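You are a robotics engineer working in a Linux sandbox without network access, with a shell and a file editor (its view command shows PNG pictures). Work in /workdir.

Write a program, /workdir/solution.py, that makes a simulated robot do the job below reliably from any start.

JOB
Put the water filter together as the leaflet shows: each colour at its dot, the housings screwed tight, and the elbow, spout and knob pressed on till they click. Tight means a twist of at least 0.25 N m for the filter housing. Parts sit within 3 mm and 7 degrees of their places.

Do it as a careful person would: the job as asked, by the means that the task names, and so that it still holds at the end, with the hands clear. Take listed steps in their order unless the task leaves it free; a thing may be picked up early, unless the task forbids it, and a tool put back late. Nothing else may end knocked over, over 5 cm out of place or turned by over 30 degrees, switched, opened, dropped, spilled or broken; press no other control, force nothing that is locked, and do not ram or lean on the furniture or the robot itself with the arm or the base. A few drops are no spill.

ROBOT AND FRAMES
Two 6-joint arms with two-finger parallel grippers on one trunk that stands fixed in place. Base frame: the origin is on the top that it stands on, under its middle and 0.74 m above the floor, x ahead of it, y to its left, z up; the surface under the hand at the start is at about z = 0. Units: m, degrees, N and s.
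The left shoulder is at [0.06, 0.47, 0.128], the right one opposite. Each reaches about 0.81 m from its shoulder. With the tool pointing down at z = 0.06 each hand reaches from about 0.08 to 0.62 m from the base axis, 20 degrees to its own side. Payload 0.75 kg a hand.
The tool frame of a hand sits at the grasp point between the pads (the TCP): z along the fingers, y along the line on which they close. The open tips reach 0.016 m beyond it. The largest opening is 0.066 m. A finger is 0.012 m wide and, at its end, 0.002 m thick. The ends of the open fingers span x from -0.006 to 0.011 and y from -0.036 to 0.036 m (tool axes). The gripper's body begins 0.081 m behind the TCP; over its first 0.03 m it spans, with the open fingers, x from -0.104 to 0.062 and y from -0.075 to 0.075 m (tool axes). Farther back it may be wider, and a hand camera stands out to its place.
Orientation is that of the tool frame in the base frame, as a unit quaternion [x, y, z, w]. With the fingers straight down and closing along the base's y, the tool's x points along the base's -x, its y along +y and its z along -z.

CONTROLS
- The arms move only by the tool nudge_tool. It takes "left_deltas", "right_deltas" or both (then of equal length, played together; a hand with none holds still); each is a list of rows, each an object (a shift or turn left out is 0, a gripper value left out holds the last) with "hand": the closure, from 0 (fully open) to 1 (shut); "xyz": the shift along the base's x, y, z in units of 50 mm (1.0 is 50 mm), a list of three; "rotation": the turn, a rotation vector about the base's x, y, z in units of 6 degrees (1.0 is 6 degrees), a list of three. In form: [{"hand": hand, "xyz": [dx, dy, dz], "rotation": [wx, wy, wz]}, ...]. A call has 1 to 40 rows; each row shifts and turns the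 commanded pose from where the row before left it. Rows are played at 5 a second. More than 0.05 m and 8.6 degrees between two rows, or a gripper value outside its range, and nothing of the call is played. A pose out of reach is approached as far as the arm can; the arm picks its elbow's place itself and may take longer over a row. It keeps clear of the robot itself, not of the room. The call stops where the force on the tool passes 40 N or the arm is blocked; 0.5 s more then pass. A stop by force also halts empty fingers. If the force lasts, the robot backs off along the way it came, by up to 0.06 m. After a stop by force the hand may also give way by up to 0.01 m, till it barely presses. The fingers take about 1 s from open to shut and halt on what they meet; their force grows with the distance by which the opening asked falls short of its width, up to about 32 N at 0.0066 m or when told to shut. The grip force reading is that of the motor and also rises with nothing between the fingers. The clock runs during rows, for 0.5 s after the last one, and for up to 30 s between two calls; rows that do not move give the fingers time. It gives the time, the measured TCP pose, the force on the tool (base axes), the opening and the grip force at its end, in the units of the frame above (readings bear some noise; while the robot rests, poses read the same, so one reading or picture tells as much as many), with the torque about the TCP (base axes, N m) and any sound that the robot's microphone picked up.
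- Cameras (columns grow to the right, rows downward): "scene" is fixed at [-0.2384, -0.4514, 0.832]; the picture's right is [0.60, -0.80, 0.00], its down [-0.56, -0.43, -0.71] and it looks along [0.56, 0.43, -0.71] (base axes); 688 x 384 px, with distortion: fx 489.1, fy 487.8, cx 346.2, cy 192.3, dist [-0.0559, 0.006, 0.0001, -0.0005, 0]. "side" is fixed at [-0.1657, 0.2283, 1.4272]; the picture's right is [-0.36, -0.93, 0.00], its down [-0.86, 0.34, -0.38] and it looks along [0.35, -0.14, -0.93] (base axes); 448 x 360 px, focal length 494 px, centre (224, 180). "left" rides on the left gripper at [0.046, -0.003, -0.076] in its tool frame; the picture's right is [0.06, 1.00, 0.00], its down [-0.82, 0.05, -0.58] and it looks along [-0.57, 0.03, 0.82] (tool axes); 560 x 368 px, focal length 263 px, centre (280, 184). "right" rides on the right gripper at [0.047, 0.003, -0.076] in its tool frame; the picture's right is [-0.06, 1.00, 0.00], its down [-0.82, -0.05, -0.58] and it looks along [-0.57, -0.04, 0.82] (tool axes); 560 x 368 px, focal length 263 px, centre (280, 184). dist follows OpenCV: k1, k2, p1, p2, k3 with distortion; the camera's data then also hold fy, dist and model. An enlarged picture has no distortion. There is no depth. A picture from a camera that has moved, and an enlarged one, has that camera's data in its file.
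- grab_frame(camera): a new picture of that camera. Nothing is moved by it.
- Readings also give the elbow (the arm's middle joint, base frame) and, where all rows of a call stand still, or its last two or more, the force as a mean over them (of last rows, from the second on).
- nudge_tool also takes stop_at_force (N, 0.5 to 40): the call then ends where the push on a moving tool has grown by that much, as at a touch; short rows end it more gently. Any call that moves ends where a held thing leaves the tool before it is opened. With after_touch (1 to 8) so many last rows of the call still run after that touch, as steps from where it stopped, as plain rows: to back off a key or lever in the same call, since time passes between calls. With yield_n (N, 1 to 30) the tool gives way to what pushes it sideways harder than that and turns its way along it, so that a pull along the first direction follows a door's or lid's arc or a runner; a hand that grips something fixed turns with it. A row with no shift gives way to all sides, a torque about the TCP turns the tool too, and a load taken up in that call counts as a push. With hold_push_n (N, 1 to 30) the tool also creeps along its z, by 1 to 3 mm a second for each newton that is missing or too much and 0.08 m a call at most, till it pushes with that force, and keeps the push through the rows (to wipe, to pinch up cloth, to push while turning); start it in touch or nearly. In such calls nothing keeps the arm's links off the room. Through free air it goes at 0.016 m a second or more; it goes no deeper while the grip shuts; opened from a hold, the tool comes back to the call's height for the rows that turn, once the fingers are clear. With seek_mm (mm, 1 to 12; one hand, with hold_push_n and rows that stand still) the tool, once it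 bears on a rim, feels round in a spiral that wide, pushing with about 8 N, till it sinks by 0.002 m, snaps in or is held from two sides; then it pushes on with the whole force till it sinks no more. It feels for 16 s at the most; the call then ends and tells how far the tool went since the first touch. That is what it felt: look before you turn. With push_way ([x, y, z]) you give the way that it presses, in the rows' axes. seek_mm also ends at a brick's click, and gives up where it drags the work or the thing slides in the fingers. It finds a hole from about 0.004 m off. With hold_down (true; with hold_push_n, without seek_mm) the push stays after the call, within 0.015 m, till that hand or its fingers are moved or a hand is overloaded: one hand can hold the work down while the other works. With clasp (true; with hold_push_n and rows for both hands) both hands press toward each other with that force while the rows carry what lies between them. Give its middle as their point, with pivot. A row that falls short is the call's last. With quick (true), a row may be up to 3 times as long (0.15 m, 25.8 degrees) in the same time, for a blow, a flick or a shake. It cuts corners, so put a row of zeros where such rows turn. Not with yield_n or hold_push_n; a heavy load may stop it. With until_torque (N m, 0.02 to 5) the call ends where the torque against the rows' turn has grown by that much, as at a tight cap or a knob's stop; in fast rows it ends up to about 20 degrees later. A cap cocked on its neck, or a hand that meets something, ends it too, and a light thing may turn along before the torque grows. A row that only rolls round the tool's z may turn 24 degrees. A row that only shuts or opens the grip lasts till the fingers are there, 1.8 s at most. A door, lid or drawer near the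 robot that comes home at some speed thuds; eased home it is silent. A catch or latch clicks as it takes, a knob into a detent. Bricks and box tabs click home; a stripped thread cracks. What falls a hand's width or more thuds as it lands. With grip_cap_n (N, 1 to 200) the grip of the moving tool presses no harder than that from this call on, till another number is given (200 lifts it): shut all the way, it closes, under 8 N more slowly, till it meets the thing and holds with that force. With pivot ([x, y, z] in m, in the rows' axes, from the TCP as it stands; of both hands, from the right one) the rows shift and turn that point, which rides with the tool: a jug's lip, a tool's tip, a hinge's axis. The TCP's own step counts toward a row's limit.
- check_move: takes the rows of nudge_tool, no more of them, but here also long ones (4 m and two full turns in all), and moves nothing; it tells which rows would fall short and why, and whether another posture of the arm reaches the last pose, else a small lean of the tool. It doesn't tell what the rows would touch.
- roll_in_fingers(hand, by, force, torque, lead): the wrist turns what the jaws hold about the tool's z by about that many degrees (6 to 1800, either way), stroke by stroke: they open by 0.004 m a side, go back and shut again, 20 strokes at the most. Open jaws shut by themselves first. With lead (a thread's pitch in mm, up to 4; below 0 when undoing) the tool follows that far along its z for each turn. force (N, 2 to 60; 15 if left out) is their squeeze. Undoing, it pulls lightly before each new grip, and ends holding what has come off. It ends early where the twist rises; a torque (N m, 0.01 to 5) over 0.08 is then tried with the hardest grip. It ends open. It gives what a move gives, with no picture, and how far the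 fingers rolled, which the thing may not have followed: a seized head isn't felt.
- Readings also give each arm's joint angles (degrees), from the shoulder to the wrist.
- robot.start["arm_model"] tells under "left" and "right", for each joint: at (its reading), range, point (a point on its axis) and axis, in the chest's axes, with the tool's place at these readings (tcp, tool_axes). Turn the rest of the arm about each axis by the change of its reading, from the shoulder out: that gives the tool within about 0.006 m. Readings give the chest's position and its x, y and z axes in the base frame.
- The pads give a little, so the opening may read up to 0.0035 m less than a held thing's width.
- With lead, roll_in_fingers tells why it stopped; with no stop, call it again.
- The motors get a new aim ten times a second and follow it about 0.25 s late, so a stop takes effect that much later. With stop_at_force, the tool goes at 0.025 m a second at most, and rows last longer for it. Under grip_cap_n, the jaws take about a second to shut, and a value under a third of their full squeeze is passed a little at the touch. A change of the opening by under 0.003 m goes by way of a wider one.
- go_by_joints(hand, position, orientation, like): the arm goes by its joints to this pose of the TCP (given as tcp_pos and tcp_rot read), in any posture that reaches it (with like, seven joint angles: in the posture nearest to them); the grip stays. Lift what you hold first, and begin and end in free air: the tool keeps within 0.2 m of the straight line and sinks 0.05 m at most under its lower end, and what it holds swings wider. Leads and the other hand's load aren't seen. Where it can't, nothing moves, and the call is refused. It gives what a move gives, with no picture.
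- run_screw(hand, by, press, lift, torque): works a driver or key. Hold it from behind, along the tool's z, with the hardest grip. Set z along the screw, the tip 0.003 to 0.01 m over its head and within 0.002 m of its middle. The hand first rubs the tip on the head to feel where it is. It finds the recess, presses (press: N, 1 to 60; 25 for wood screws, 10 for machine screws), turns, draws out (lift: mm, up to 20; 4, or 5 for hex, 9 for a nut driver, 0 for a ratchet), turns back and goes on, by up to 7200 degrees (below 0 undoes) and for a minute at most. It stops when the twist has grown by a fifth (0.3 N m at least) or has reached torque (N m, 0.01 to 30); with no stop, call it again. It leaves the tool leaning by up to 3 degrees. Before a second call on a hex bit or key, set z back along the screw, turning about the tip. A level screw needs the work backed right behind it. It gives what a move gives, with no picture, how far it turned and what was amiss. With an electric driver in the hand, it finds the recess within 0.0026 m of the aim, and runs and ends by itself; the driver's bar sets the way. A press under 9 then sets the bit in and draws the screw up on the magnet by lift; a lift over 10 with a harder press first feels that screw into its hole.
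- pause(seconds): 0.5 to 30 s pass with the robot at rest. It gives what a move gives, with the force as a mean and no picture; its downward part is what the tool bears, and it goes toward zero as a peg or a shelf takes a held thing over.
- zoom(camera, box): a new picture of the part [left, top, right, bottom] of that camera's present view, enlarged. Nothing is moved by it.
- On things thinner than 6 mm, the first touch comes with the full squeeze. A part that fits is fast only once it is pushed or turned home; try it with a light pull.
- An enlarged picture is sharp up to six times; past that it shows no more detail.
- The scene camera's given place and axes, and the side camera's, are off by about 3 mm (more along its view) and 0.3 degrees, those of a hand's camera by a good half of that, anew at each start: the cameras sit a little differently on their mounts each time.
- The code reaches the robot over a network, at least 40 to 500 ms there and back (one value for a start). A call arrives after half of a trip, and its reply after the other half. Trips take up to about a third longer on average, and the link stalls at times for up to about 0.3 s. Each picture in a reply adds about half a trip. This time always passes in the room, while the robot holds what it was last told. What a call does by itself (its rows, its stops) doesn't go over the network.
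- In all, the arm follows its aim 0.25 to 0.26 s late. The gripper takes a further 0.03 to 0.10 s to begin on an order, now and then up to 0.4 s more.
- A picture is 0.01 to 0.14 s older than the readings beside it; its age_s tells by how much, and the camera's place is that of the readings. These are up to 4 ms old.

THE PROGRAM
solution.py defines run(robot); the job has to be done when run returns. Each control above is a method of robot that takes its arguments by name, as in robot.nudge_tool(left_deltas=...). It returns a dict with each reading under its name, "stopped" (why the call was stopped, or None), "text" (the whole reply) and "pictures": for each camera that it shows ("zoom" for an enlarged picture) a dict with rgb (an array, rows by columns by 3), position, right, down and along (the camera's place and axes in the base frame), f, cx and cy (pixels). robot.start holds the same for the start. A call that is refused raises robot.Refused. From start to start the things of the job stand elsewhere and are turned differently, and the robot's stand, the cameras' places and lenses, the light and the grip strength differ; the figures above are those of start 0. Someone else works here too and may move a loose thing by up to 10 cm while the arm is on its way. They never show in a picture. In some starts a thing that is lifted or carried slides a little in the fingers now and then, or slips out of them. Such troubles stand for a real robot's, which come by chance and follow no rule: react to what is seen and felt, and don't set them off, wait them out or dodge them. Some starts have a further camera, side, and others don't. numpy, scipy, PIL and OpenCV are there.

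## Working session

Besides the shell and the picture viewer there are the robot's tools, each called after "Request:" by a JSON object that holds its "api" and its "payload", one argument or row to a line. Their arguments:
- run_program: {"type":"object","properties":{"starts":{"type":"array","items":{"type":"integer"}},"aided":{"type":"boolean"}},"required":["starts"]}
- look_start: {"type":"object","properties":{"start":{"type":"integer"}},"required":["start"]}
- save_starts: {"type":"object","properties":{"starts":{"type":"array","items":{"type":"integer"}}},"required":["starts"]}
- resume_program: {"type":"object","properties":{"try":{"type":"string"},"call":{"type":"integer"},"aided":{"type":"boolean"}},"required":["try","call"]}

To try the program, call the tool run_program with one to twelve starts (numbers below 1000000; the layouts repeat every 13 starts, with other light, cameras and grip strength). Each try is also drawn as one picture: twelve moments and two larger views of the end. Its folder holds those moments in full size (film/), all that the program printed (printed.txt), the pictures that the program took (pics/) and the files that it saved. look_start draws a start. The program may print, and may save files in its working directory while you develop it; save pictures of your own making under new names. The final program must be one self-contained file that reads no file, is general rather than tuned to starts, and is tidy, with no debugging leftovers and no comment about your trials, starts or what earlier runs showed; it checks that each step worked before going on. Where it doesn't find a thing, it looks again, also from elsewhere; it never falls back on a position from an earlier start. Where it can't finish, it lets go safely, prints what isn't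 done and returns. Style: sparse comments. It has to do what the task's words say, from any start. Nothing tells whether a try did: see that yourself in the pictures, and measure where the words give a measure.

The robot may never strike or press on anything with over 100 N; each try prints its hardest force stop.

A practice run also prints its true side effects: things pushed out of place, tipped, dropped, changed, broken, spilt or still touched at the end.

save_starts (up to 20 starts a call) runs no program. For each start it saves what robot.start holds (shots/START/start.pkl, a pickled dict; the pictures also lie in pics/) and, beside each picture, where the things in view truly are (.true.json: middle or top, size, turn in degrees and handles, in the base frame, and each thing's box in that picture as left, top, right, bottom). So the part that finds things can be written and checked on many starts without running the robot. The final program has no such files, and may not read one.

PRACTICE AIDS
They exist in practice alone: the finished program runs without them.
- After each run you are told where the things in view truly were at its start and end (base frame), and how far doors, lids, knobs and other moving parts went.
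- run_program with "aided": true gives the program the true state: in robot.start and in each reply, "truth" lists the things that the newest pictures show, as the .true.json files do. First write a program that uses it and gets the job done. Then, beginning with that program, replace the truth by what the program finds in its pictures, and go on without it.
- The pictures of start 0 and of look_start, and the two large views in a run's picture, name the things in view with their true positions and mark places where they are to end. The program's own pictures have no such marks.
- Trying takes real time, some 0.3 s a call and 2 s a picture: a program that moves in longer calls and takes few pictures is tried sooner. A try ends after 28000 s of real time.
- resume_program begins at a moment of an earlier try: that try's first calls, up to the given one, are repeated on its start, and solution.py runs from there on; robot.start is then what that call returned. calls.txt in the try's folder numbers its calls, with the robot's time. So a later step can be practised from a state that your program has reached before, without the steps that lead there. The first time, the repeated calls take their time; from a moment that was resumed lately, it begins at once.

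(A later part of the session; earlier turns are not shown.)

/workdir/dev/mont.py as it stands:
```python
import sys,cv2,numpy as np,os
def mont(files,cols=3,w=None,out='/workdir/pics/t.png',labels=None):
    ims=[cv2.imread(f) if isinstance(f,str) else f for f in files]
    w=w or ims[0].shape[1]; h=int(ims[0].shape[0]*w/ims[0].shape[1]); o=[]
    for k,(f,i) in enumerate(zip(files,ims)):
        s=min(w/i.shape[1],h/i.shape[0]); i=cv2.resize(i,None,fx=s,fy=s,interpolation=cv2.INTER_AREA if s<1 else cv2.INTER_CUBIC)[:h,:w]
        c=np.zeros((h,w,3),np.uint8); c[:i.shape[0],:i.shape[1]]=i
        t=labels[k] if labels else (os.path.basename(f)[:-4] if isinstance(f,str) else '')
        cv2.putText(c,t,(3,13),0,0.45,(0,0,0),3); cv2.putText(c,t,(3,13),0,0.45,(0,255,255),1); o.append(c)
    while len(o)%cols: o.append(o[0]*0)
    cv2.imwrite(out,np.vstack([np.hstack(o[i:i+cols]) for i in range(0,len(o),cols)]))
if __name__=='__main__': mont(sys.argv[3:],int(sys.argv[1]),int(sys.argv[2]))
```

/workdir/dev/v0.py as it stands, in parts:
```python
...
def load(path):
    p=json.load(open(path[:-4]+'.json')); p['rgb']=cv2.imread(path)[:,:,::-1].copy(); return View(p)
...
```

```bash
cd /workdir/dev; python3 - <<'EOF'
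from ds import *
rig,views,shots=pickle.load(open('../runs/010_start1/state.pkl','rb'))
ims=[];lab=[]
for n,vs in shots.items():
    for v in (vs[0],vs[-1]) if n not in('elbow','spout','spoutfoot','cap','housing') else vs[:4]: ims.append(v.rgb[::-1,::-1,::-1][:,96:464].copy()); lab.append(n)
mont(ims,8,235,labels=lab)
EOF
```

```text
(no output)
```

View /workdir/pics/t.png

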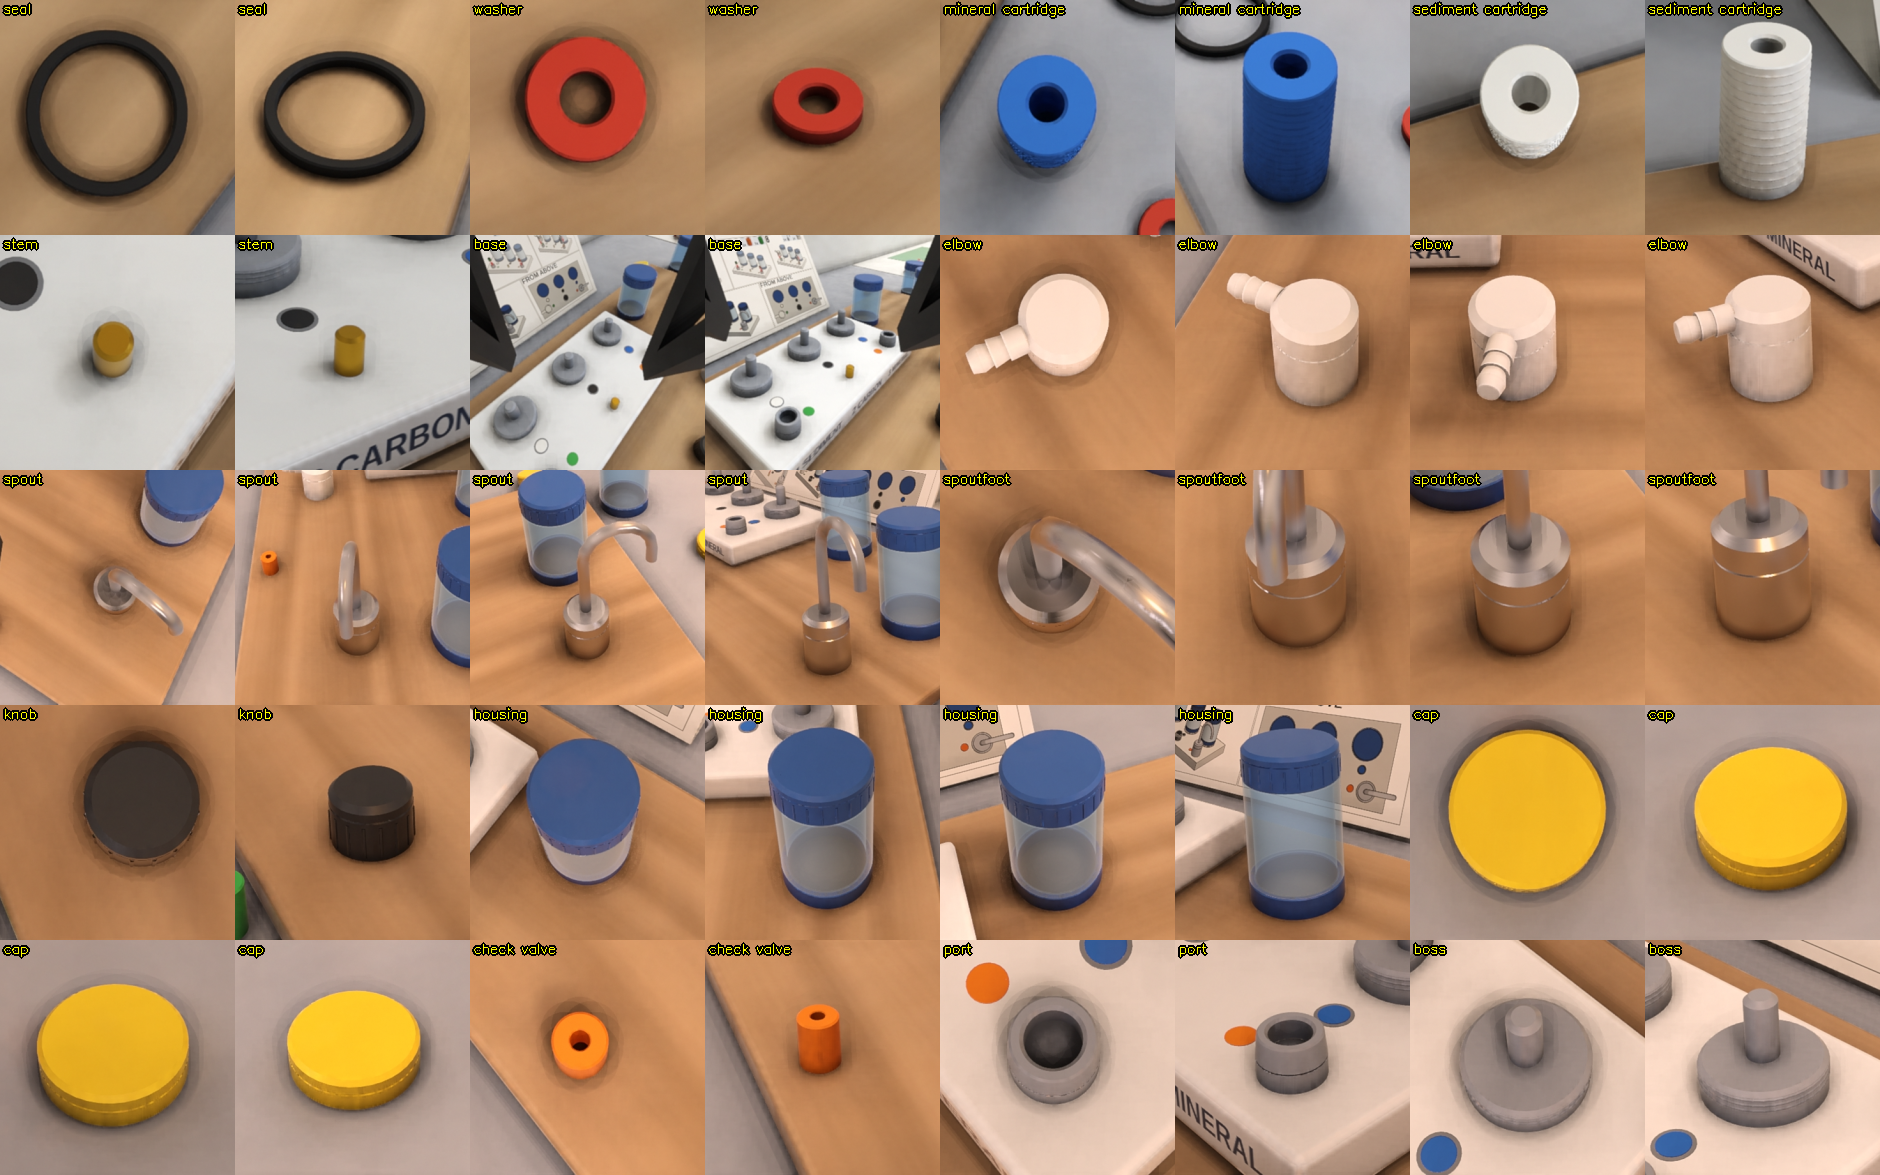

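```bash
cd /workdir/dev; cat build.sh; wc -l src/*.py; cat src/a_geom.py src/b_shapes.py
```

```text
#!/bin/bash
cat /workdir/dev/src/[a-z]_*.py > /workdir/dev/sol.py
  102 src/a_geom.py
  184 src/b_shapes.py
  131 src/c_kin.py
  260 src/d_view.py
  186 src/e_arm.py
  150 src/f_rig.py
   61 src/g_find.py
  127 src/g_parts.py
   50 src/h_survey.py
 1251 total
"""Assembles the water filter: finds each part, fits a model to its edges, and sets it in its place."""
import itertools

import cv2
import numpy as np
from scipy.spatial.transform import Rotation

cv2.setNumThreads(1)

MM = 1e-3
DEG = np.pi / 180
UP = np.array([0.0, 0.0, 1.0])
norm = np.linalg.norm


class Trouble(Exception):
    """A step did not go as it should."""


# ---------------------------------------------------------------- geometry

def pose(R=None, p=(0, 0, 0)):
    T = np.eye(4)
    T[:3, 3] = p
    if R is not None:
        T[:3, :3] = R
    return T


def inv(T):
    return pose(T[:3, :3].T, -T[:3, :3].T @ T[:3, 3])


def apply(T, points):
    return np.asarray(points) @ T[:3, :3].T + T[:3, 3]


def moved(T, shift):
    return pose(T[:3, :3], T[:3, 3] + shift)


def rot(vector):
    return cv2.Rodrigues(np.asarray(vector, float))[0]


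def rot_y(angle):
    c, s = np.cos(angle), np.sin(angle)
    return np.array([[c, 0, s], [0, 1, 0], [-s, 0, c]])


def rot_z(angle):
    c, s = np.cos(angle), np.sin(angle)
    return np.array([[c, -s, 0], [s, c, 0], [0, 0, 1]])


def rot_vector(R):
    return Rotation.from_matrix(R).as_rotvec()


def exp_pose(x):
    return pose(rot(x[3:]), x[:3])


def log_pose(T):
    return np.r_[T[:3, 3], rot_vector(T[:3, :3])]


def unit(v):
    return v / (norm(v, axis=-1, keepdims=True) + 1e-12)


def angle_between(a, b):
    return np.arccos(np.clip(unit(a) @ unit(b), -1, 1))


def heading(v):
    return np.arctan2(v[1], v[0])


def wrap(angle):
    return (angle + np.pi) % (2 * np.pi) - np.pi


def tipped(azimuth, tilt):
    """Rotation that leans z, and with it x, by tilt toward the azimuth."""
    return rot_z(azimuth) @ rot_y(tilt)


def downward(azimuth, pitch):
    """Tool orientation: fingers down, leaning by pitch toward the azimuth of the tool's -x."""
    return rot_z(azimuth) @ rot_y(np.pi - pitch)


def circle(count):
    a = np.linspace(0, 2 * np.pi, count, endpoint=False)
    return np.c_[np.cos(a), np.sin(a), 0 * a]


def along(a, b, count):
    return a + np.outer((np.arange(count) + 0.5) / count, np.subtract(b, a))


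# ---------------------------------------------------------------- models

ANY = (np.nan,) * 3
TABLE, WOOD, PLATE, GREY = (120, 120, 122), (128, 99, 70), (184, 181, 174), (112, 112, 113)
BLACK, WHITE, BLUE, NAVY, RED = (36, 35, 34), (200, 195, 184), (42, 84, 150), (52, 74, 118), (142, 42, 32)
YELLOW, GREEN, ORANGE, BRASS = (182, 151, 37), (55, 133, 56), (183, 94, 31), (150, 112, 36)


class Shape:
    """Upright cones (x, y, z0, z1, r0, r1, bore, colour), a box and a bent tube; given in mm."""

    def __init__(self, cones=(), box=None, tube=None, colour=ANY):
        self.colour = np.array(colour, float)
        self.cones = np.array([c[:7] for c in cones], float).reshape(-1, 7) * MM
        self.tints = np.array([c[7] if len(c) > 7 else colour for c in cones], float).reshape(-1, 3)
        self.box = None if box is None else np.array(box) * MM
        self.tube = np.zeros((0, 4)) if tube is None else np.array(tube) * MM
        hull = [[x, y, z] + r * circle(16) for x, y, z0, z1, r0, r1, _ in self.cones for z, r in ((z0, r0), (z1, r1))]
        hull += [self.tube[:, :3] + np.outer(self.tube[:, 3], d) for d in np.r_[np.eye(3), -np.eye(3)]]
        if box is not None:
            hull.append(np.array(list(itertools.product((-1, 1), (-1, 1), (0, 1)))) * self.box)
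        self.hull = np.vstack(hull)
        self.height = self.cones[:, 3].max() if box is None else self.box[2]
        self.radius = self.cones[:, 4:6].max() if box is None else norm(self.box[:2])
        self.middle = np.array([0, 0, self.height / 2])
        self.reach = norm(self.hull - self.middle, axis=1).max()

    def cast(self, origin, rays, up):
        """Depth and shaded colour of the first surface along each ray."""
        depth, colour = np.full(len(rays), np.inf), np.zeros((len(rays), 3))
        rows = np.arange(len(rays))

        def take(t, rise, tints):
            i = t.argmin(1)
            near = t[rows, i] < depth
            depth[near] = t[rows, i][near]
            colour[near] = (tints[i] * (0.64 + 0.36 * rise[rows, i])[:, None])[near]

        with np.errstate(all='ignore'):
            if len(self.cones):
                x, y, z0, z1, r0, r1, bore = self.cones.T
                ox, oy, (dx, dy, dz) = origin[0] - x, origin[1] - y, rays.T[:, :, None]
                flat, cross, off = dx * dx + dy * dy, ox * dx + oy * dy, ox * ox + oy * oy
                slope = (r1 - r0) / (z1 - z0)
                r = r0 + slope * (origin[2] - z0)
                a, b = flat - (slope * dz) ** 2, cross - r * slope * dz
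                t = (-b - np.sqrt(b * b - a * (off - r * r))) / a
                z = origin[2] + t * dz
                rise = ((ox + t * dx) * up[0] + (oy + t * dy) * up[1]) / r0 - slope * up[2]
                take(np.where((z > z0) & (z < z1) & (t > 0), t, np.inf), rise / np.hypot(1, slope), self.tints)
                above = origin[2] > z1
                t = (np.where(above, z1, z0) - origin[2]) / dz
                spot = np.hypot(ox + t * dx, oy + t * dy)
                hit = (spot < np.where(above, r1, r0)) & (t > 0)
                inner = (-cross + np.sqrt(cross * cross - flat * (off - bore * bore))) / flat
                z = origin[2] + inner * dz
                t = np.where(spot < bore, np.where((z > z0) & (z < z1), inner, np.inf), t)
                take(np.where(hit, t, np.inf), np.where(spot < bore, -0.8, np.where(above, up[2], -up[2])), self.tints)
            if len(self.tube):
                centres, r = self.tube[:, :3] - origin, self.tube[:, 3]
                a, b = (rays * rays).sum(1)[:, None], rays @ centres.T
                t = (b - np.sqrt(b * b - a * ((centres * centres).sum(1) - r * r))) / a
                take(np.where(t > 0, t, np.inf), 0 * b + 0.2, np.tile(self.colour, (len(r), 1)))
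            if self.box is not None:
                low, high = (self.box * [-1, -1, 0] - origin) / rays, (self.box - origin) / rays
                enter = np.minimum(low, high)
                t = enter.max(1)
                t = np.where((t > 0) & (t < np.maximum(low, high).min(1)), t, np.inf)
                take(t[:, None], 1.0 * (enter.argmax(1) == 2)[:, None], self.colour[None])
        return depth, colour

    def outline(self, origin):
        """Points and tangents of all lines that may show as edges from the origin."""
        points, tangents, rims = [], [], set()

        def line(a, b, count):
            points.append(along(a, b, count))
            tangents.append(np.tile(unit(b - a), (count, 1)))

        ring = circle(24 if self.box is not None else 36)
        for x, y, z0, z1, r0, r1, bore in self.cones:
            rims |= {(x, y, z1, r1), (x, y, z1, bore)}
            if z1 - z0 > 0.5 * MM:
                rims |= {(x, y, z0, r0), (x, y, z0, bore)}
            if z1 - z0 > 3 * MM:
                to = origin - [x, y, z0]
                spread = np.arccos(np.clip((r0 + (r1 - r0) * to[2] / (z1 - z0)) / norm(to[:2]), -1, 1))
                for a in (heading(to) + spread, heading(to) - spread):
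                    out = rot_z(a)[:, 0]
                    line([x, y, z0] + r0 * out, [x, y, z1] + r1 * out, int(np.clip((z1 - z0) / r0 * 5, 1, 14)))
        for x, y, z, r in sorted(rims):
            if r > 0:
                points.append([x, y, z] + r * ring)
                tangents.append(ring[:, [1, 0, 2]] * [-1, 1, 0])
        if len(self.tube):
            way = unit(np.gradient(self.tube[:, :3], axis=0))
            out = unit(np.cross(way, self.tube[:, :3] - origin)) * self.tube[:, 3:]
            points += [self.tube[:, :3] + out, self.tube[:, :3] - out]
            tangents += [way, way]
        if self.box is not None:
            corners = self.box * [[1, 1, 1], [-1, 1, 1], [-1, -1, 1], [1, -1, 1]]
            for a, b in zip(corners, np.roll(corners, 1, 0)):
                for drop in (0, self.box[2]) if not len(self.cones) else (0,):
                    line(a + 0.04 * (b - a) - drop * UP, b + 0.04 * (a - b) - drop * UP, int(20 * norm(b - a) / self.box[:2].sum()))
        return np.vstack(points), np.vstack(tangents)


BOSSES = [np.array([x, 31.0, 27.0]) * MM for x in (-85, 0, 85)]
DOTS = [(GREEN, -72, -42, 5.6), (ORANGE, 72, -42, 5.6), (BLUE, 85, -10, 6.8), ((45, 45, 45), 0, -10, 6.8)]


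def base_shape():
    cones = [(x, y, 27, 27.2, r, r, 0, colour) for colour, x, y, r in DOTS] + [(0, -42, 27, 39.7, 4.7, 4.7, 0, BRASS)]
    for x in (-85, 0, 85):
        cones += [(x, 31, 27, 38, 22.5, 22.5, 0, GREY), (x, 31, 38, 39.5, 22.5, 21, 0, GREY),
                  (x, 31, 39.5, 60.8, 5.85, 5.85, 0, GREY), (x, 31, 60.8, 62, 5.85, 4.65, 0, GREY)]
    cones += [(x, -42, 27, 42.2, 11.7, 11.3, 7.4, GREY) for x in (-100, 100)]
    return Shape(cones, box=(134.1, 69.2, 27), colour=PLATE)


def tube_shape(radius, height, bore, colour):
    return Shape([(0, 0, 0, height, radius, radius, bore)], colour=colour)


def spout_neck():
    arc = np.linspace(0, np.pi, 22)
    return ([(0, 0, z, 4) for z in np.linspace(34, 85, 20)[:-1]]
            + [(20 - 20 * np.cos(a), 0, 85 + 20 * np.sin(a), 4) for a in arc] + [(40, 0, z, 4) for z in (82, 79)])


BASE = base_shape()
BOARD = Shape(box=(150, 400, 12), colour=WOOD)
LEAFLET = Shape(box=(148.5, 209, 2), colour=(200, 197, 190))
SHAPES = {
    'seal': tube_shape(27.5, 5, 23.2, BLACK),
    'washer': tube_shape(15, 6, 6.4, RED),
    'sediment cartridge': tube_shape(18, 62, 6.5, WHITE),
    'carbon cartridge': tube_shape(18, 62, 6.5, BLACK),
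    'mineral cartridge': tube_shape(18, 62, 6.5, BLUE),
    'cap': tube_shape(22, 12, 0, YELLOW),
    'housing': Shape([(0, 0, 0, 10, 26, 26, 0), (0, 0, 10, 70, 25.5, 25.5, 0, ANY), (0, 0, 70, 89, 27, 27, 0)], colour=NAVY),
    'flow limiter': tube_shape(7, 18, 2.5, GREEN),
    'check valve': tube_shape(7, 18, 2.5, ORANGE),
    'elbow': Shape([(0, 0, 0, 34, 15, 15, 0)], tube=[(x, 0, 25, 4.6) for x in np.arange(16, 36, 2.5)], colour=WHITE),
    'spout': Shape([(0, 0, 0, 30, 15, 15, 0)], tube=spout_neck()),
    'knob': tube_shape(13.5, 17, 0, BLACK),
}


class Thing:
    def __init__(self, kind, T):
        self.kind, self.T = kind, T
        self.shape = {'base': BASE, 'board': BOARD, 'leaflet': LEAFLET}.get(kind) or SHAPES[kind]
        self.seat = None
        self.score = 0.0

    @property
    def centre(self):
        return apply(self.T, self.shape.middle)

    @property
    def axis(self):
        return self.T[:3, 2]

    def cast(self, origin, rays):
        return self.shape.cast(apply(inv(self.T), origin), rays @ self.T[:3, :3], self.T[2, :3])


def cast(things, origin, rays):
    """Depth, colour and the index of the thing that each ray meets first (-1: none)."""
    depth, colour, which = np.full(len(rays), np.inf), np.full((len(rays), 3), np.nan), np.full(len(rays), -1)
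    ways = unit(rays)
    for i, thing in enumerate(things):
        to = thing.centre - origin
        near = np.flatnonzero(to @ to - np.maximum(ways @ to, 0) ** 2 < thing.shape.reach ** 2)
        if len(near):
            t, c = thing.cast(origin, rays[near])
            first = t < depth[near]
            depth[near[first]], colour[near[first]], which[near[first]] = t[first], c[first], i
    table = (which < 0) & (rays[:, 2] < -1e-3)
    depth[table], colour[table] = -origin[2] / rays[table, 2], TABLE
    return depth, colour, which
```

```bash
cd /workdir/dev; cat src/c_kin.py src/d_view.py
```

```text
# ---------------------------------------------------------------- the arms' geometry

SIDES = ('left', 'right')
SHOULDER = {'left': np.array([0.06, 0.47, 0.128]), 'right': np.array([0.06, -0.47, 0.128])}
UPPER, FORE, HAND = np.array([0.06, 0, 0.3]), 0.3, 0.1997
JOINT_LOW = np.array([-170, -100, 22, -170, 14, -170]) * DEG
JOINT_HIGH = np.array([170, 66, 168, 170, 122, 170]) * DEG
OPEN = 0.066
TIP = np.array([0.0025, 0, 0.016])


def chain(side, q):
    """Poses of the upper arm, the forearm and the tool."""
    upper = pose(rot_z(q[0]) @ rot_y(q[1]), SHOULDER[side])
    fore = pose(upper[:3, :3] @ rot_y(q[2]) @ rot_z(q[3]), apply(upper, UPPER))
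    R = fore[:3, :3] @ rot_y(q[4]) @ rot_z(q[5])
    return upper, fore, pose(R, apply(fore, UP * FORE) + R[:, 2] * HAND)


def joint_axes(links):
    upper, fore, tool = links
    wrist = apply(fore, UP * FORE)
    return (np.array([upper[:3, 3]] * 2 + [fore[:3, 3]] * 2 + [wrist] * 2),
            np.array([UP, upper[:3, 1], upper[:3, 1], fore[:3, 2], fore[:3, 1], tool[:3, 2]]))


def joints_for(side, T):
    w = T[:3, 3] - T[:3, 2] * HAND - SHOULDER[side]
    d, length, crook = norm(w), norm(UPPER), np.arctan2(UPPER[0], UPPER[2])
    a = np.arccos(np.clip((length ** 2 + d * d - FORE ** 2) / (2 * length * d), -1, 1))
    b = np.arccos(np.clip((d * d - length ** 2 - FORE ** 2) / (2 * FORE * length), -1, 1))
    q = [heading(w), np.arctan2(norm(w[:2]), w[2]) - a - crook, b + crook]
    M = (rot_z(q[0]) @ rot_y(q[1] + q[2])).T @ T[:3, :3]
    return np.array(q + [heading(M[:, 2]), np.arccos(np.clip(M[2, 2], -1, 1)), np.arctan2(M[2, 1], -M[2, 0])])


def gravity_torque(side, q):
    links = chain(side, q)
    points, axes = joint_axes(links)
    torque = np.zeros(6)
    for mass, link, spot, n in zip((0.8, 0.9, 0.9), links, (UPPER / 2, UP * FORE / 2, (-0.012, 0, -0.11)), (2, 4, 6)):
        lever = apply(link, spot) - points[:n]
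        torque[:n] += 9.8 * mass * (axes[:n, 1] * lever[:, 0] - axes[:n, 0] * lever[:, 1])
    return torque


def mirrored(rows):
    return np.array([(x, s * y, z, r) for x, y, z, r in rows for s in ((1, -1) if y else (1,))], float) * MM


# Spheres (x, y, z, r) that cover the links; the fingers' y counts outward from their pads.
UPPER_BALLS = mirrored([(0, 22, z, 34) for z in (120, 180, 240, 295)] + [(60, 22, 300, 36)])
FORE_BALLS = mirrored([(0, 0, z, 46) for z in (50, 110, 170, 230, 295)])
HAND_BALLS = mirrored([(0, 0, z, 42) for z in (-190, -160, -130)] + [(x, y, -97, 17) for x in (-16, 14) for y in (0, 30, 60)]
                      + [(x, 12, z, 17) for x, z in ((-55, -118), (-86, -98), (-86, -122))] + [(48, 0, -82, 16), (32, 0, -98, 14)])
FINGER_BALLS = mirrored([(x, 1.2, 14.8, 1.2) for x in (-1.6, 2.5, 6.6)] + [(x, 2.6, 7, 2.2) for x in (-3.2, 2.5, 7.8)]
                        + [(x, 4.4, -3, 3) for x in (-6, 2, 10)] + [(x, 6.8, -15, 4) for x in (-9, 2, 12)]
                        + [(x, 9.5, -28, 5.5) for x in (-12, 13)] + [(x, 13, -43, 9) for x in (-14, 0, 16)]
                        + [(x, 17, -63, 14) for x in (-11, 13)])
FINGER_HULLS = [np.array(h) * MM for h in (
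    [(8, -0.6, 17), (-3, -0.6, 17), (8, 2.5, 17), (-24, 4, -45), (24, 4, -45), (25, 18, -45), (-24, 18, -45)],
    [(x, y, z) for x, z in ((23, -32), (29, -41), (-5, -45), (20, -60), (-24, -70)) for y in (2, 34)])]


def finger_balls(gap):
    return FINGER_BALLS + np.outer(np.sign(FINGER_BALLS[:, 1]), [0, gap / 2, 0, 0])


def placed(T, balls):
    return np.c_[apply(T, balls[:, :3]), balls[:, 3]]


def arm_balls(side, q, gap):
    upper, fore, tool = chain(side, q)
    return np.vstack([placed(upper, UPPER_BALLS), placed(fore, FORE_BALLS), placed(tool, HAND_BALLS),
                      placed(tool, finger_balls(gap))])


class Calibration:
    """Kalman filter for what the readings miss: joint offsets, sag, camera mounts; and the base's place."""

    def __init__(self):
        names = ('left', 'right', 'scene', 'side')
        self.camera = {name: slice(6 * i, 6 * i + 6) for i, name in enumerate(names)}
        self.offset = {'left': slice(24, 30), 'right': slice(30, 36)}
        self.sag = {'left': slice(36, 40), 'right': slice(40, 44)}
        self.base = slice(44, 47)
        self.x = np.zeros(47)
        self.x[36:44] = np.tile([-0.02, -0.14, -0.2, -0.27], 2) * DEG
        self.P = np.diag(np.r_[np.tile([1.5 * MM] * 3 + [0.25 * DEG] * 3, 2),
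                               np.tile([2.5 * MM] * 2 + [5 * MM] + [0.3 * DEG] * 3, 2),
                               np.full(12, 2.5 * DEG), np.tile([0.03, 0.08, 0.15, 0.2], 2) * DEG, 1, 1, 1] ** 2)

    def bend(self, side, q, x=None):
        x = self.x if x is None else x
        return x[self.offset[side]] + np.r_[0, x[self.sag[side]], 0] * gravity_torque(side, q)

    def tool(self, side, q, x=None):
        return chain(side, q + self.bend(side, q, x))[2]

    def base_pose(self, x=None):
        bx, by, yaw = (self.x if x is None else x)[self.base]
        return pose(rot_z(yaw), (bx, by, BOARD.height))

    def free_base(self, T, spread):
        self.x[self.base] = T[0, 3], T[1, 3], heading(T[:3, 0])
        self.P[self.base, :] = self.P[:, self.base] = 0
        self.P[self.base, self.base] = np.diag([spread, spread, spread / 0.1]) ** 2

    def update(self, error, noise, states, gate=np.inf):
        """Drives error(x) to zero; returns False, and changes nothing, if it is too unlikely."""
        states = np.r_[tuple(states)]
        x = self.x
        for _ in range(3):
            e = error(x)
            J = np.zeros((len(e), len(x)))
            for i in states:
                J[:, i] = (error(x + 1e-5 * (np.arange(len(x)) == i)) - e) / 1e-5
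            S = J @ self.P @ J.T + noise
            K = self.P @ J.T @ np.linalg.inv(S)
            innovation = e + J @ (self.x - x)
            x, last = self.x - K @ innovation, x
            if norm(x - last) < 2e-3:
                break
        self.surprise = innovation @ np.linalg.solve(S, innovation)
        if self.surprise > gate:
            return False
        self.x, self.P = x, self.P - K @ S @ K.T
        return True


# ---------------------------------------------------------------- pictures and edge fitting

def likeness(rgb, colour, shades=(-0.3, 0.25)):
    """0 to 1: how well rgb passes for the colour, within that range of log brightness; 1 for an unknown colour."""
    colour = np.asarray(colour, np.float32)
    light = np.log((rgb.max(-1) + 8) / (colour.max(-1) + 8))
    shade = np.clip(light, *shades)
    r, g, b = np.moveaxis(np.log(rgb + 10), -1, 0)
    r0, g0, b0 = np.moveaxis(np.log(colour * np.exp(shade)[..., None] + 10), -1, 0)
    u, v = r0 - g0 + 1e-3, b0 - g0
    du, dv, size = r - g - u, b - g - v, np.hypot(u, v)
    deep, hue = (du * u + dv * v) / size, (du * v - dv * u) / size
    like = np.exp(-0.5 * ((deep / (0.13 + 0.14 * size)) ** 2 + (hue / (0.13 + 0.06 * size)) ** 2 + ((light - shade) / 0.22) ** 2))
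    return np.nan_to_num(like, nan=1.0)


class View:
    """A picture without distortion, with the pixels that the robot hides and the camera's corrected pose."""

    def __init__(self, picture, camera, calibration, mount=None):
        rgb = np.asarray(picture['rgb'])
        self.f, self.centre = picture['f'], np.array([picture['cx'], picture['cy']]) - 0.5
        if 'dist' in picture:
            def matrix(fy):
                return np.array([[self.f, 0, self.centre[0]], [0, fy, self.centre[1]], [0, 0, 1]])
            rgb = cv2.undistort(rgb, matrix(picture.get('fy', self.f)), np.array(picture['dist'], float), None, matrix(self.f))
        self.rgb, self.gain = np.ascontiguousarray(rgb), np.ones(3, np.float32)
        self.size = np.array(rgb.shape[1::-1])
        self.hidden, self.maps = np.zeros(rgb.shape[:2], np.uint8), {}
        u, _, v = np.linalg.svd(np.array([picture['right'], picture['down'], picture['along']]).T)
        self.given = pose(u @ v, picture['position'])
        self.camera, self.calibration, self.mount = camera, calibration, mount
        self.q = None if mount is None else joints_for(camera, self.given @ inv(mount))
        self.refresh()

    def pose_for(self, x):
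        given = self.given if self.q is None else self.calibration.tool(self.camera, self.q, x) @ self.mount
        return given @ exp_pose(x[self.calibration.camera[self.camera]])

    def refresh(self):
        self.T = self.pose_for(self.calibration.x)
        self.origin = self.T[:3, 3]

    def project(self, points):
        p = (points - self.origin) @ self.T[:3, :3]
        return p[..., :2] / np.maximum(p[..., 2:], 1e-3) * self.f + self.centre, p[..., 2]

    def rays(self, uv):
        return np.concatenate([(uv - self.centre) / self.f, np.ones(uv.shape[:-1] + (1,))], -1) @ self.T[:3, :3].T

    def on_level(self, uv, z):
        rays = self.rays(uv)
        return self.origin + rays * (z - self.origin[2]) / np.minimum(rays[..., 2:], -1e-3)

    def sample(self, uv):
        uv = uv.astype(np.float32)
        flat = uv.reshape(len(uv), -1, 2)
        rgb = cv2.remap(self.rgb, flat, None, cv2.INTER_LINEAR, borderMode=cv2.BORDER_REPLICATE)
        return rgb.reshape(uv.shape[:-1] + (3,)) * self.gain

    def shows(self, uv):
        inside = ((uv > 3) & (uv < self.size - 4)).all(-1)
        at = np.clip(uv, 0, self.size - 1).astype(int)
        return inside & (self.hidden[at[..., 1], at[..., 0]] == 0)

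    def hide_balls(self, balls):
        uv, depth = self.project(balls[:, :3])
        for spot, z, r in zip(uv, depth, balls[:, 3]):
            if z > 1.5 * r and np.abs(spot).max() < 1e4:
                cv2.circle(self.hidden, tuple(spot.astype(int).tolist()), int((1.15 * r + 0.004) * self.f / z), 1, -1)

    def hide_fingers(self, gap):
        tool = self.calibration.tool(self.camera, self.q)
        for hull, sign in itertools.product(FINGER_HULLS, (1, -1)):
            uv, _ = self.project(apply(tool, (hull + [0, gap / 2, 0]) * [1, sign, 1]))
            cv2.fillConvexPoly(self.hidden, cv2.convexHull(uv.astype(np.int32)), 1)

    def covered(self, things):
        """1 where the robot or a known thing is."""
        mask = self.hidden.copy()
        for thing in things:
            uv, depth = self.project(apply(thing.T, thing.shape.hull))
            if thing.kind != 'board' and depth.max() > 0.03 and (depth.min() > 0.01 or thing.kind == 'leaflet'):
                hull = cv2.convexHull(np.clip(uv, -2e4, 2e4).astype(np.int32))
                cv2.fillConvexPoly(mask, hull, 1)
                cv2.polylines(mask, [hull], True, 1, int(min(0.006 * self.f / depth.mean(), 12)) + 2)
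        return mask

    def evidence(self, colour):
        """0 to 1 for each pixel: its likeness to the colour, or without one, how sharp a grey line it lies on."""
        key = str(colour)
        if key not in self.maps:
            if np.isnan(colour[0]):
                light = np.log(cv2.GaussianBlur(self.rgb.max(2), (0, 0), 0.8) * self.gain.mean() + 10)
                lines = np.abs(light - cv2.GaussianBlur(light, (0, 0), 2)) / 0.06 - 0.3
                self.maps[key] = (255 * np.clip(lines, 0, 1)).astype(np.uint8)
            else:
                small = cv2.resize(self.rgb, None, fx=0.5, fy=0.5, interpolation=cv2.INTER_AREA) * self.gain
                like = likeness(small, colour, (-0.1, 0.5) if colour.min() > 150 else (-0.6, 0.2))
                self.maps[key] = cv2.resize((255 * like).astype(np.uint8), tuple(self.size.tolist()))
        return self.maps[key] / np.float32(255)

    def balance(self, things):
        """Takes out colour cast and exposure, by the table, the board and the base's plate."""
        uv = np.mgrid[6:self.size[0]:14, 6:self.size[1]:14].reshape(2, -1).T.astype(float)
        uv = uv[self.shows(uv)]
        rays = self.rays(uv)
        depth, colour, which = cast(things, self.origin, rays)
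        spot = self.origin + rays * np.minimum(depth, 9)[:, None]
        flat = (spot[:, 0] > 0) & (spot[:, 0] < 0.56) & (np.abs(spot[:, 1]) < 0.55) & (spot[:, 2] < 0.0125)
        self.gain[:] = 1
        seen = self.sample(uv) + 1
        known = flat | (norm(colour - PLATE, axis=1) < 1)
        for _ in range(2 * (known.sum() > 12)):
            warm = seen[flat, 0] * self.gain[0] > 1.42 * seen[flat, 2] * self.gain[2]
            colour[flat] = np.where(warm[:, None], WOOD, TABLE)
            ratio = np.log(colour[known] / seen[known])
            light = ratio.mean(1, keepdims=True)
            self.gain[:] = np.exp(np.median(ratio - light, 0) + np.percentile(light, 40))


class Edges:
    """The edge points that a thing should show in a view, each with the colours to its two sides."""

    def __init__(self, view, thing, others):
        self.view = view
        points, tangents = thing.shape.outline(apply(inv(thing.T), view.origin))
        uv, depth = view.project(apply(thing.T, points))
        way = unit(view.project(apply(thing.T, points + 1e-4 * tangents))[0] - uv)
        normal = np.c_[way[:, 1], -way[:, 0]]
        self.scale = view.f / max(np.median(depth), 0.03)
        keep = (depth > 0.03) & view.shows(uv) & view.shows(uv + 3 * normal) & view.shows(uv - 3 * normal)
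        points, uv, depth, normal = points[keep], uv[keep], depth[keep], normal[keep]
        step = max(1.0, self.scale * 0.4 * MM)
        rays = view.rays(uv + np.array([-0.3, 0.3, -2, 2])[:, None, None] * step * normal).reshape(-1, 3)
        t, colour, which = cast([thing] + others, view.origin, rays)
        t, colour, own = t.reshape(4, -1), colour.reshape(4, -1, 3), which.reshape(4, -1) == 0
        contrast = colour[1] - colour[0]
        rim = own[0] != own[1]
        fold = own[0] & own[1] & ((norm(contrast, axis=1) > 30) | (np.isnan(colour[0, :, 0]) != np.isnan(colour[1, :, 0])))
        fold &= ~(norm(colour[3] - colour[2] - contrast, axis=1) > 0.45 * norm(contrast, axis=1))
        keep = (rim | fold) & (np.abs(np.minimum(t[0], t[1]) - depth) < 0.006)
        keep &= ~(rim & (norm(contrast, axis=1) < 12) & (colour[0].max(1) < 60))
        self.points, self.uv, self.normal, self.rim = points[keep], uv[keep], normal[keep], rim[keep]
        self.colours, self.own = colour[2:, keep].astype(np.float32), own[2:, keep]

    def __len__(self):
        return len(self.points)

    def match(self, a, b, rows=slice(None)):
        """0 to 1: how well the colours a and b, seen to the two sides, suit each edge."""
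        expected, own = self.colours[:, rows, None], self.own[:, rows, None]
        want, got = expected[1] - expected[0], b - a
        strong, size = norm(want, axis=-1), norm(got, axis=-1)
        same_way = np.clip((want * got).sum(-1) / (strong * size + 1), 0, 1) ** 2
        score = np.minimum(1, size / np.clip(np.nan_to_num(0.4 * strong), 14, 36)) * np.where(strong > 50, same_way, 1)
        for seen, colour, mine in zip((a, b), expected, own):
            least = np.where(mine, 0.05, 0.6)
            score = score * (least + (1 - least) * np.sqrt(likeness(seen, colour, (-0.6, 0.35))))
        return score

    def best_shift(self, reach):
        """The shift in the picture, within reach (m), under which the edges match best."""
        step = max(1.5, reach * self.scale / 8)
        span = np.arange(-8, 9) * min(step, reach * self.scale / 8)
        shifts = np.stack(np.meshgrid(span, span), -1).reshape(-1, 2)
        rows = slice(None, None, len(self) // 70 + 1)
        uv, across = self.uv[rows, None] + shifts, self.normal[rows, None] * step
        scores = self.match(self.view.sample(uv - across), self.view.sample(uv + across), rows).mean(0)
        return shifts[scores.argmax()], scores.max()

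    def search(self, T, shift, reach):
        """Looks across each edge for the best match within reach (px)."""
        self.uv = self.view.project(apply(T, self.points))[0] + shift
        step = max(1.0, reach / 9)
        count = int(np.ceil(reach / step))
        offsets = np.arange(-count - 2, count + 3) * step
        seen = self.view.sample(self.uv[:, None] + offsets[:, None] * self.normal[:, None])
        slope = norm(seen[:, 3:-1] - seen[:, 1:-3], axis=-1)
        score = self.match(seen[:, :-4], seen[:, 4:]) * np.minimum(1, 0.3 + slope / (norm(seen[:, 4:] - seen[:, :-4], axis=-1) + 1))
        score[:, 1:-1] *= (slope[:, 1:-1] >= slope[:, :-2]) & (slope[:, 1:-1] > slope[:, 2:])
        offsets, rows = offsets[2:-2], np.arange(len(self))
        i = 1 + (score * np.exp(-0.7 * (offsets / reach) ** 2))[:, 1:-1].argmax(1)
        a, b, c = slope[rows, i - 1], slope[rows, i], slope[rows, i + 1]
        found = offsets[i] + step * np.clip(0.5 * (a - c) / (a - 2 * b + c - 1e-6), -0.6, 0.6)
        self.target = (self.uv * self.normal).sum(1) + found
        self.weight = score[rows, i] * (score[rows, i] > 0.15)

    def linearise(self, T, pivot):
        """Misses (px), and their change with a shift of T and a turn about the pivot, in T's own axes."""
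        uv, depth = self.view.project(apply(T, self.points))
        pull = np.c_[self.normal * self.view.f, -((uv - self.view.centre) * self.normal).sum(1)] / depth[:, None]
        pull = pull @ self.view.T[:3, :3].T @ T[:3, :3]
        return self.target - (uv * self.normal).sum(1), np.c_[pull, np.cross(self.points - pivot, pull)]


FREE = np.array([0.03, 0.03, 0.03, 0.3, 0.3, 0.3])
LEVEL = np.array([0.03, 0.03, 0.0005, 0.003, 0.003, 0.3])


def fit(thing, views, others, reach, spread=FREE, anchor=None, axes=np.eye(3), doubt=1e-6, make=Edges):
    """Moves the thing, by up to reach, onto its edges in the views; sets its score and returns the information
    about its pose. It may stray from the anchor by spread, along and about the axes; each view by doubt."""
    pivot = thing.shape.middle
    anchor = (thing.T if anchor is None else anchor) @ pose(None, pivot)
    turn = np.kron(np.eye(2), axes.T @ thing.T[:3, :3])
    prior = turn.T @ np.diag(1 / np.asarray(spread) ** 2) @ turn
    info, thing.score, thing.edges = np.zeros((6, 6)), 0.0, []
    offsets = {view: np.zeros(2) for view in views}
    for stage, share in enumerate((1, 0.7, 0.4, 0.2, 0)):
        if stage in (0, 2, 4):
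            sets = [e for e in (make(view, thing, others) for view in views) if len(e) > 7]
        if not sets:
            return info
        for e in sets:
            e.blur = max(1.0, 0.45 * MM * e.scale)
            e.reach = max(reach * share * e.scale, 2 + e.blur)
            e.search(thing.T, offsets[e.view], e.reach)
        for _ in range(3):
            info, pull, links = np.zeros((6, 6)), np.zeros(6), []
            for e in sets:
                miss, J = e.linearise(thing.T, pivot)
                e.miss = miss - e.normal @ offsets[e.view]
                weight = e.weight / (1 + (e.miss / (0.3 * e.reach)) ** 2) ** 2 / (0.3 * e.reach) ** 2
                rows = np.c_[J, miss, e.normal]
                sums = (rows.T * weight) @ rows
                links.append(np.linalg.solve(sums[7:, 7:] + np.eye(2) / (doubt * e.scale) ** 2, sums[7:, :7]))
                sums = sums[:6, :7] - sums[:6, 7:] @ links[-1]
                info, pull = info + sums[:, :6], pull + sums[:, 6]
            middle = thing.T @ pose(None, pivot)
            step = np.linalg.solve(info + prior, pull + prior @ log_pose(inv(middle) @ anchor))
            thing.T = middle @ exp_pose(step) @ pose(None, -pivot)
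            for e, link in zip(sets, links):
                offsets[e.view] = link[:, 6] - link[:, :6] @ step
    for e in sets:
        e.hits = (e.weight * np.exp(-0.5 * (e.miss / e.blur) ** 2)).sum()
    thing.edges, thing.score = sets, sum(e.hits for e in sets) / (sum(map(len, sets)) + 4)
    return info


class FingerEdges(Edges):
    """The outline of the open fingers' ends, in the tool's frame."""

    def __init__(self, view, tool, others):
        corners = np.array([(17.3, 9.8, -20), (7.2, 0.3, 16), (-2.2, 0, 16), (-14.7, 3.2, -20)]) * MM + [0, tool.gap / 2 + 0.5 * MM, 0]
        points, normals = [], []
        for sign in (1, -1):
            ends = corners * [1, sign, 1]
            uv = view.project(apply(tool.T, ends))[0]
            for i, count in enumerate((14, 10, 14)):
                way = unit(uv[i + 1] - uv[i])
                normal = np.array([way[1], -way[0]])
                points.append(along(ends[i], ends[i + 1], count + 2)[1:-1])
                normals.append(np.tile(normal * np.sign(normal @ (uv[i] - uv.mean(0))), (count, 1)))
        self.view, self.points, self.normal, self.scale = view, np.vstack(points), np.vstack(normals), view.f / 0.1

    def match(self, a, b, rows=slice(None)):
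        return np.clip((b.max(-1) - a.max(-1) - 15) / 35, 0, 1) * (a.max(-1) < 75)
```

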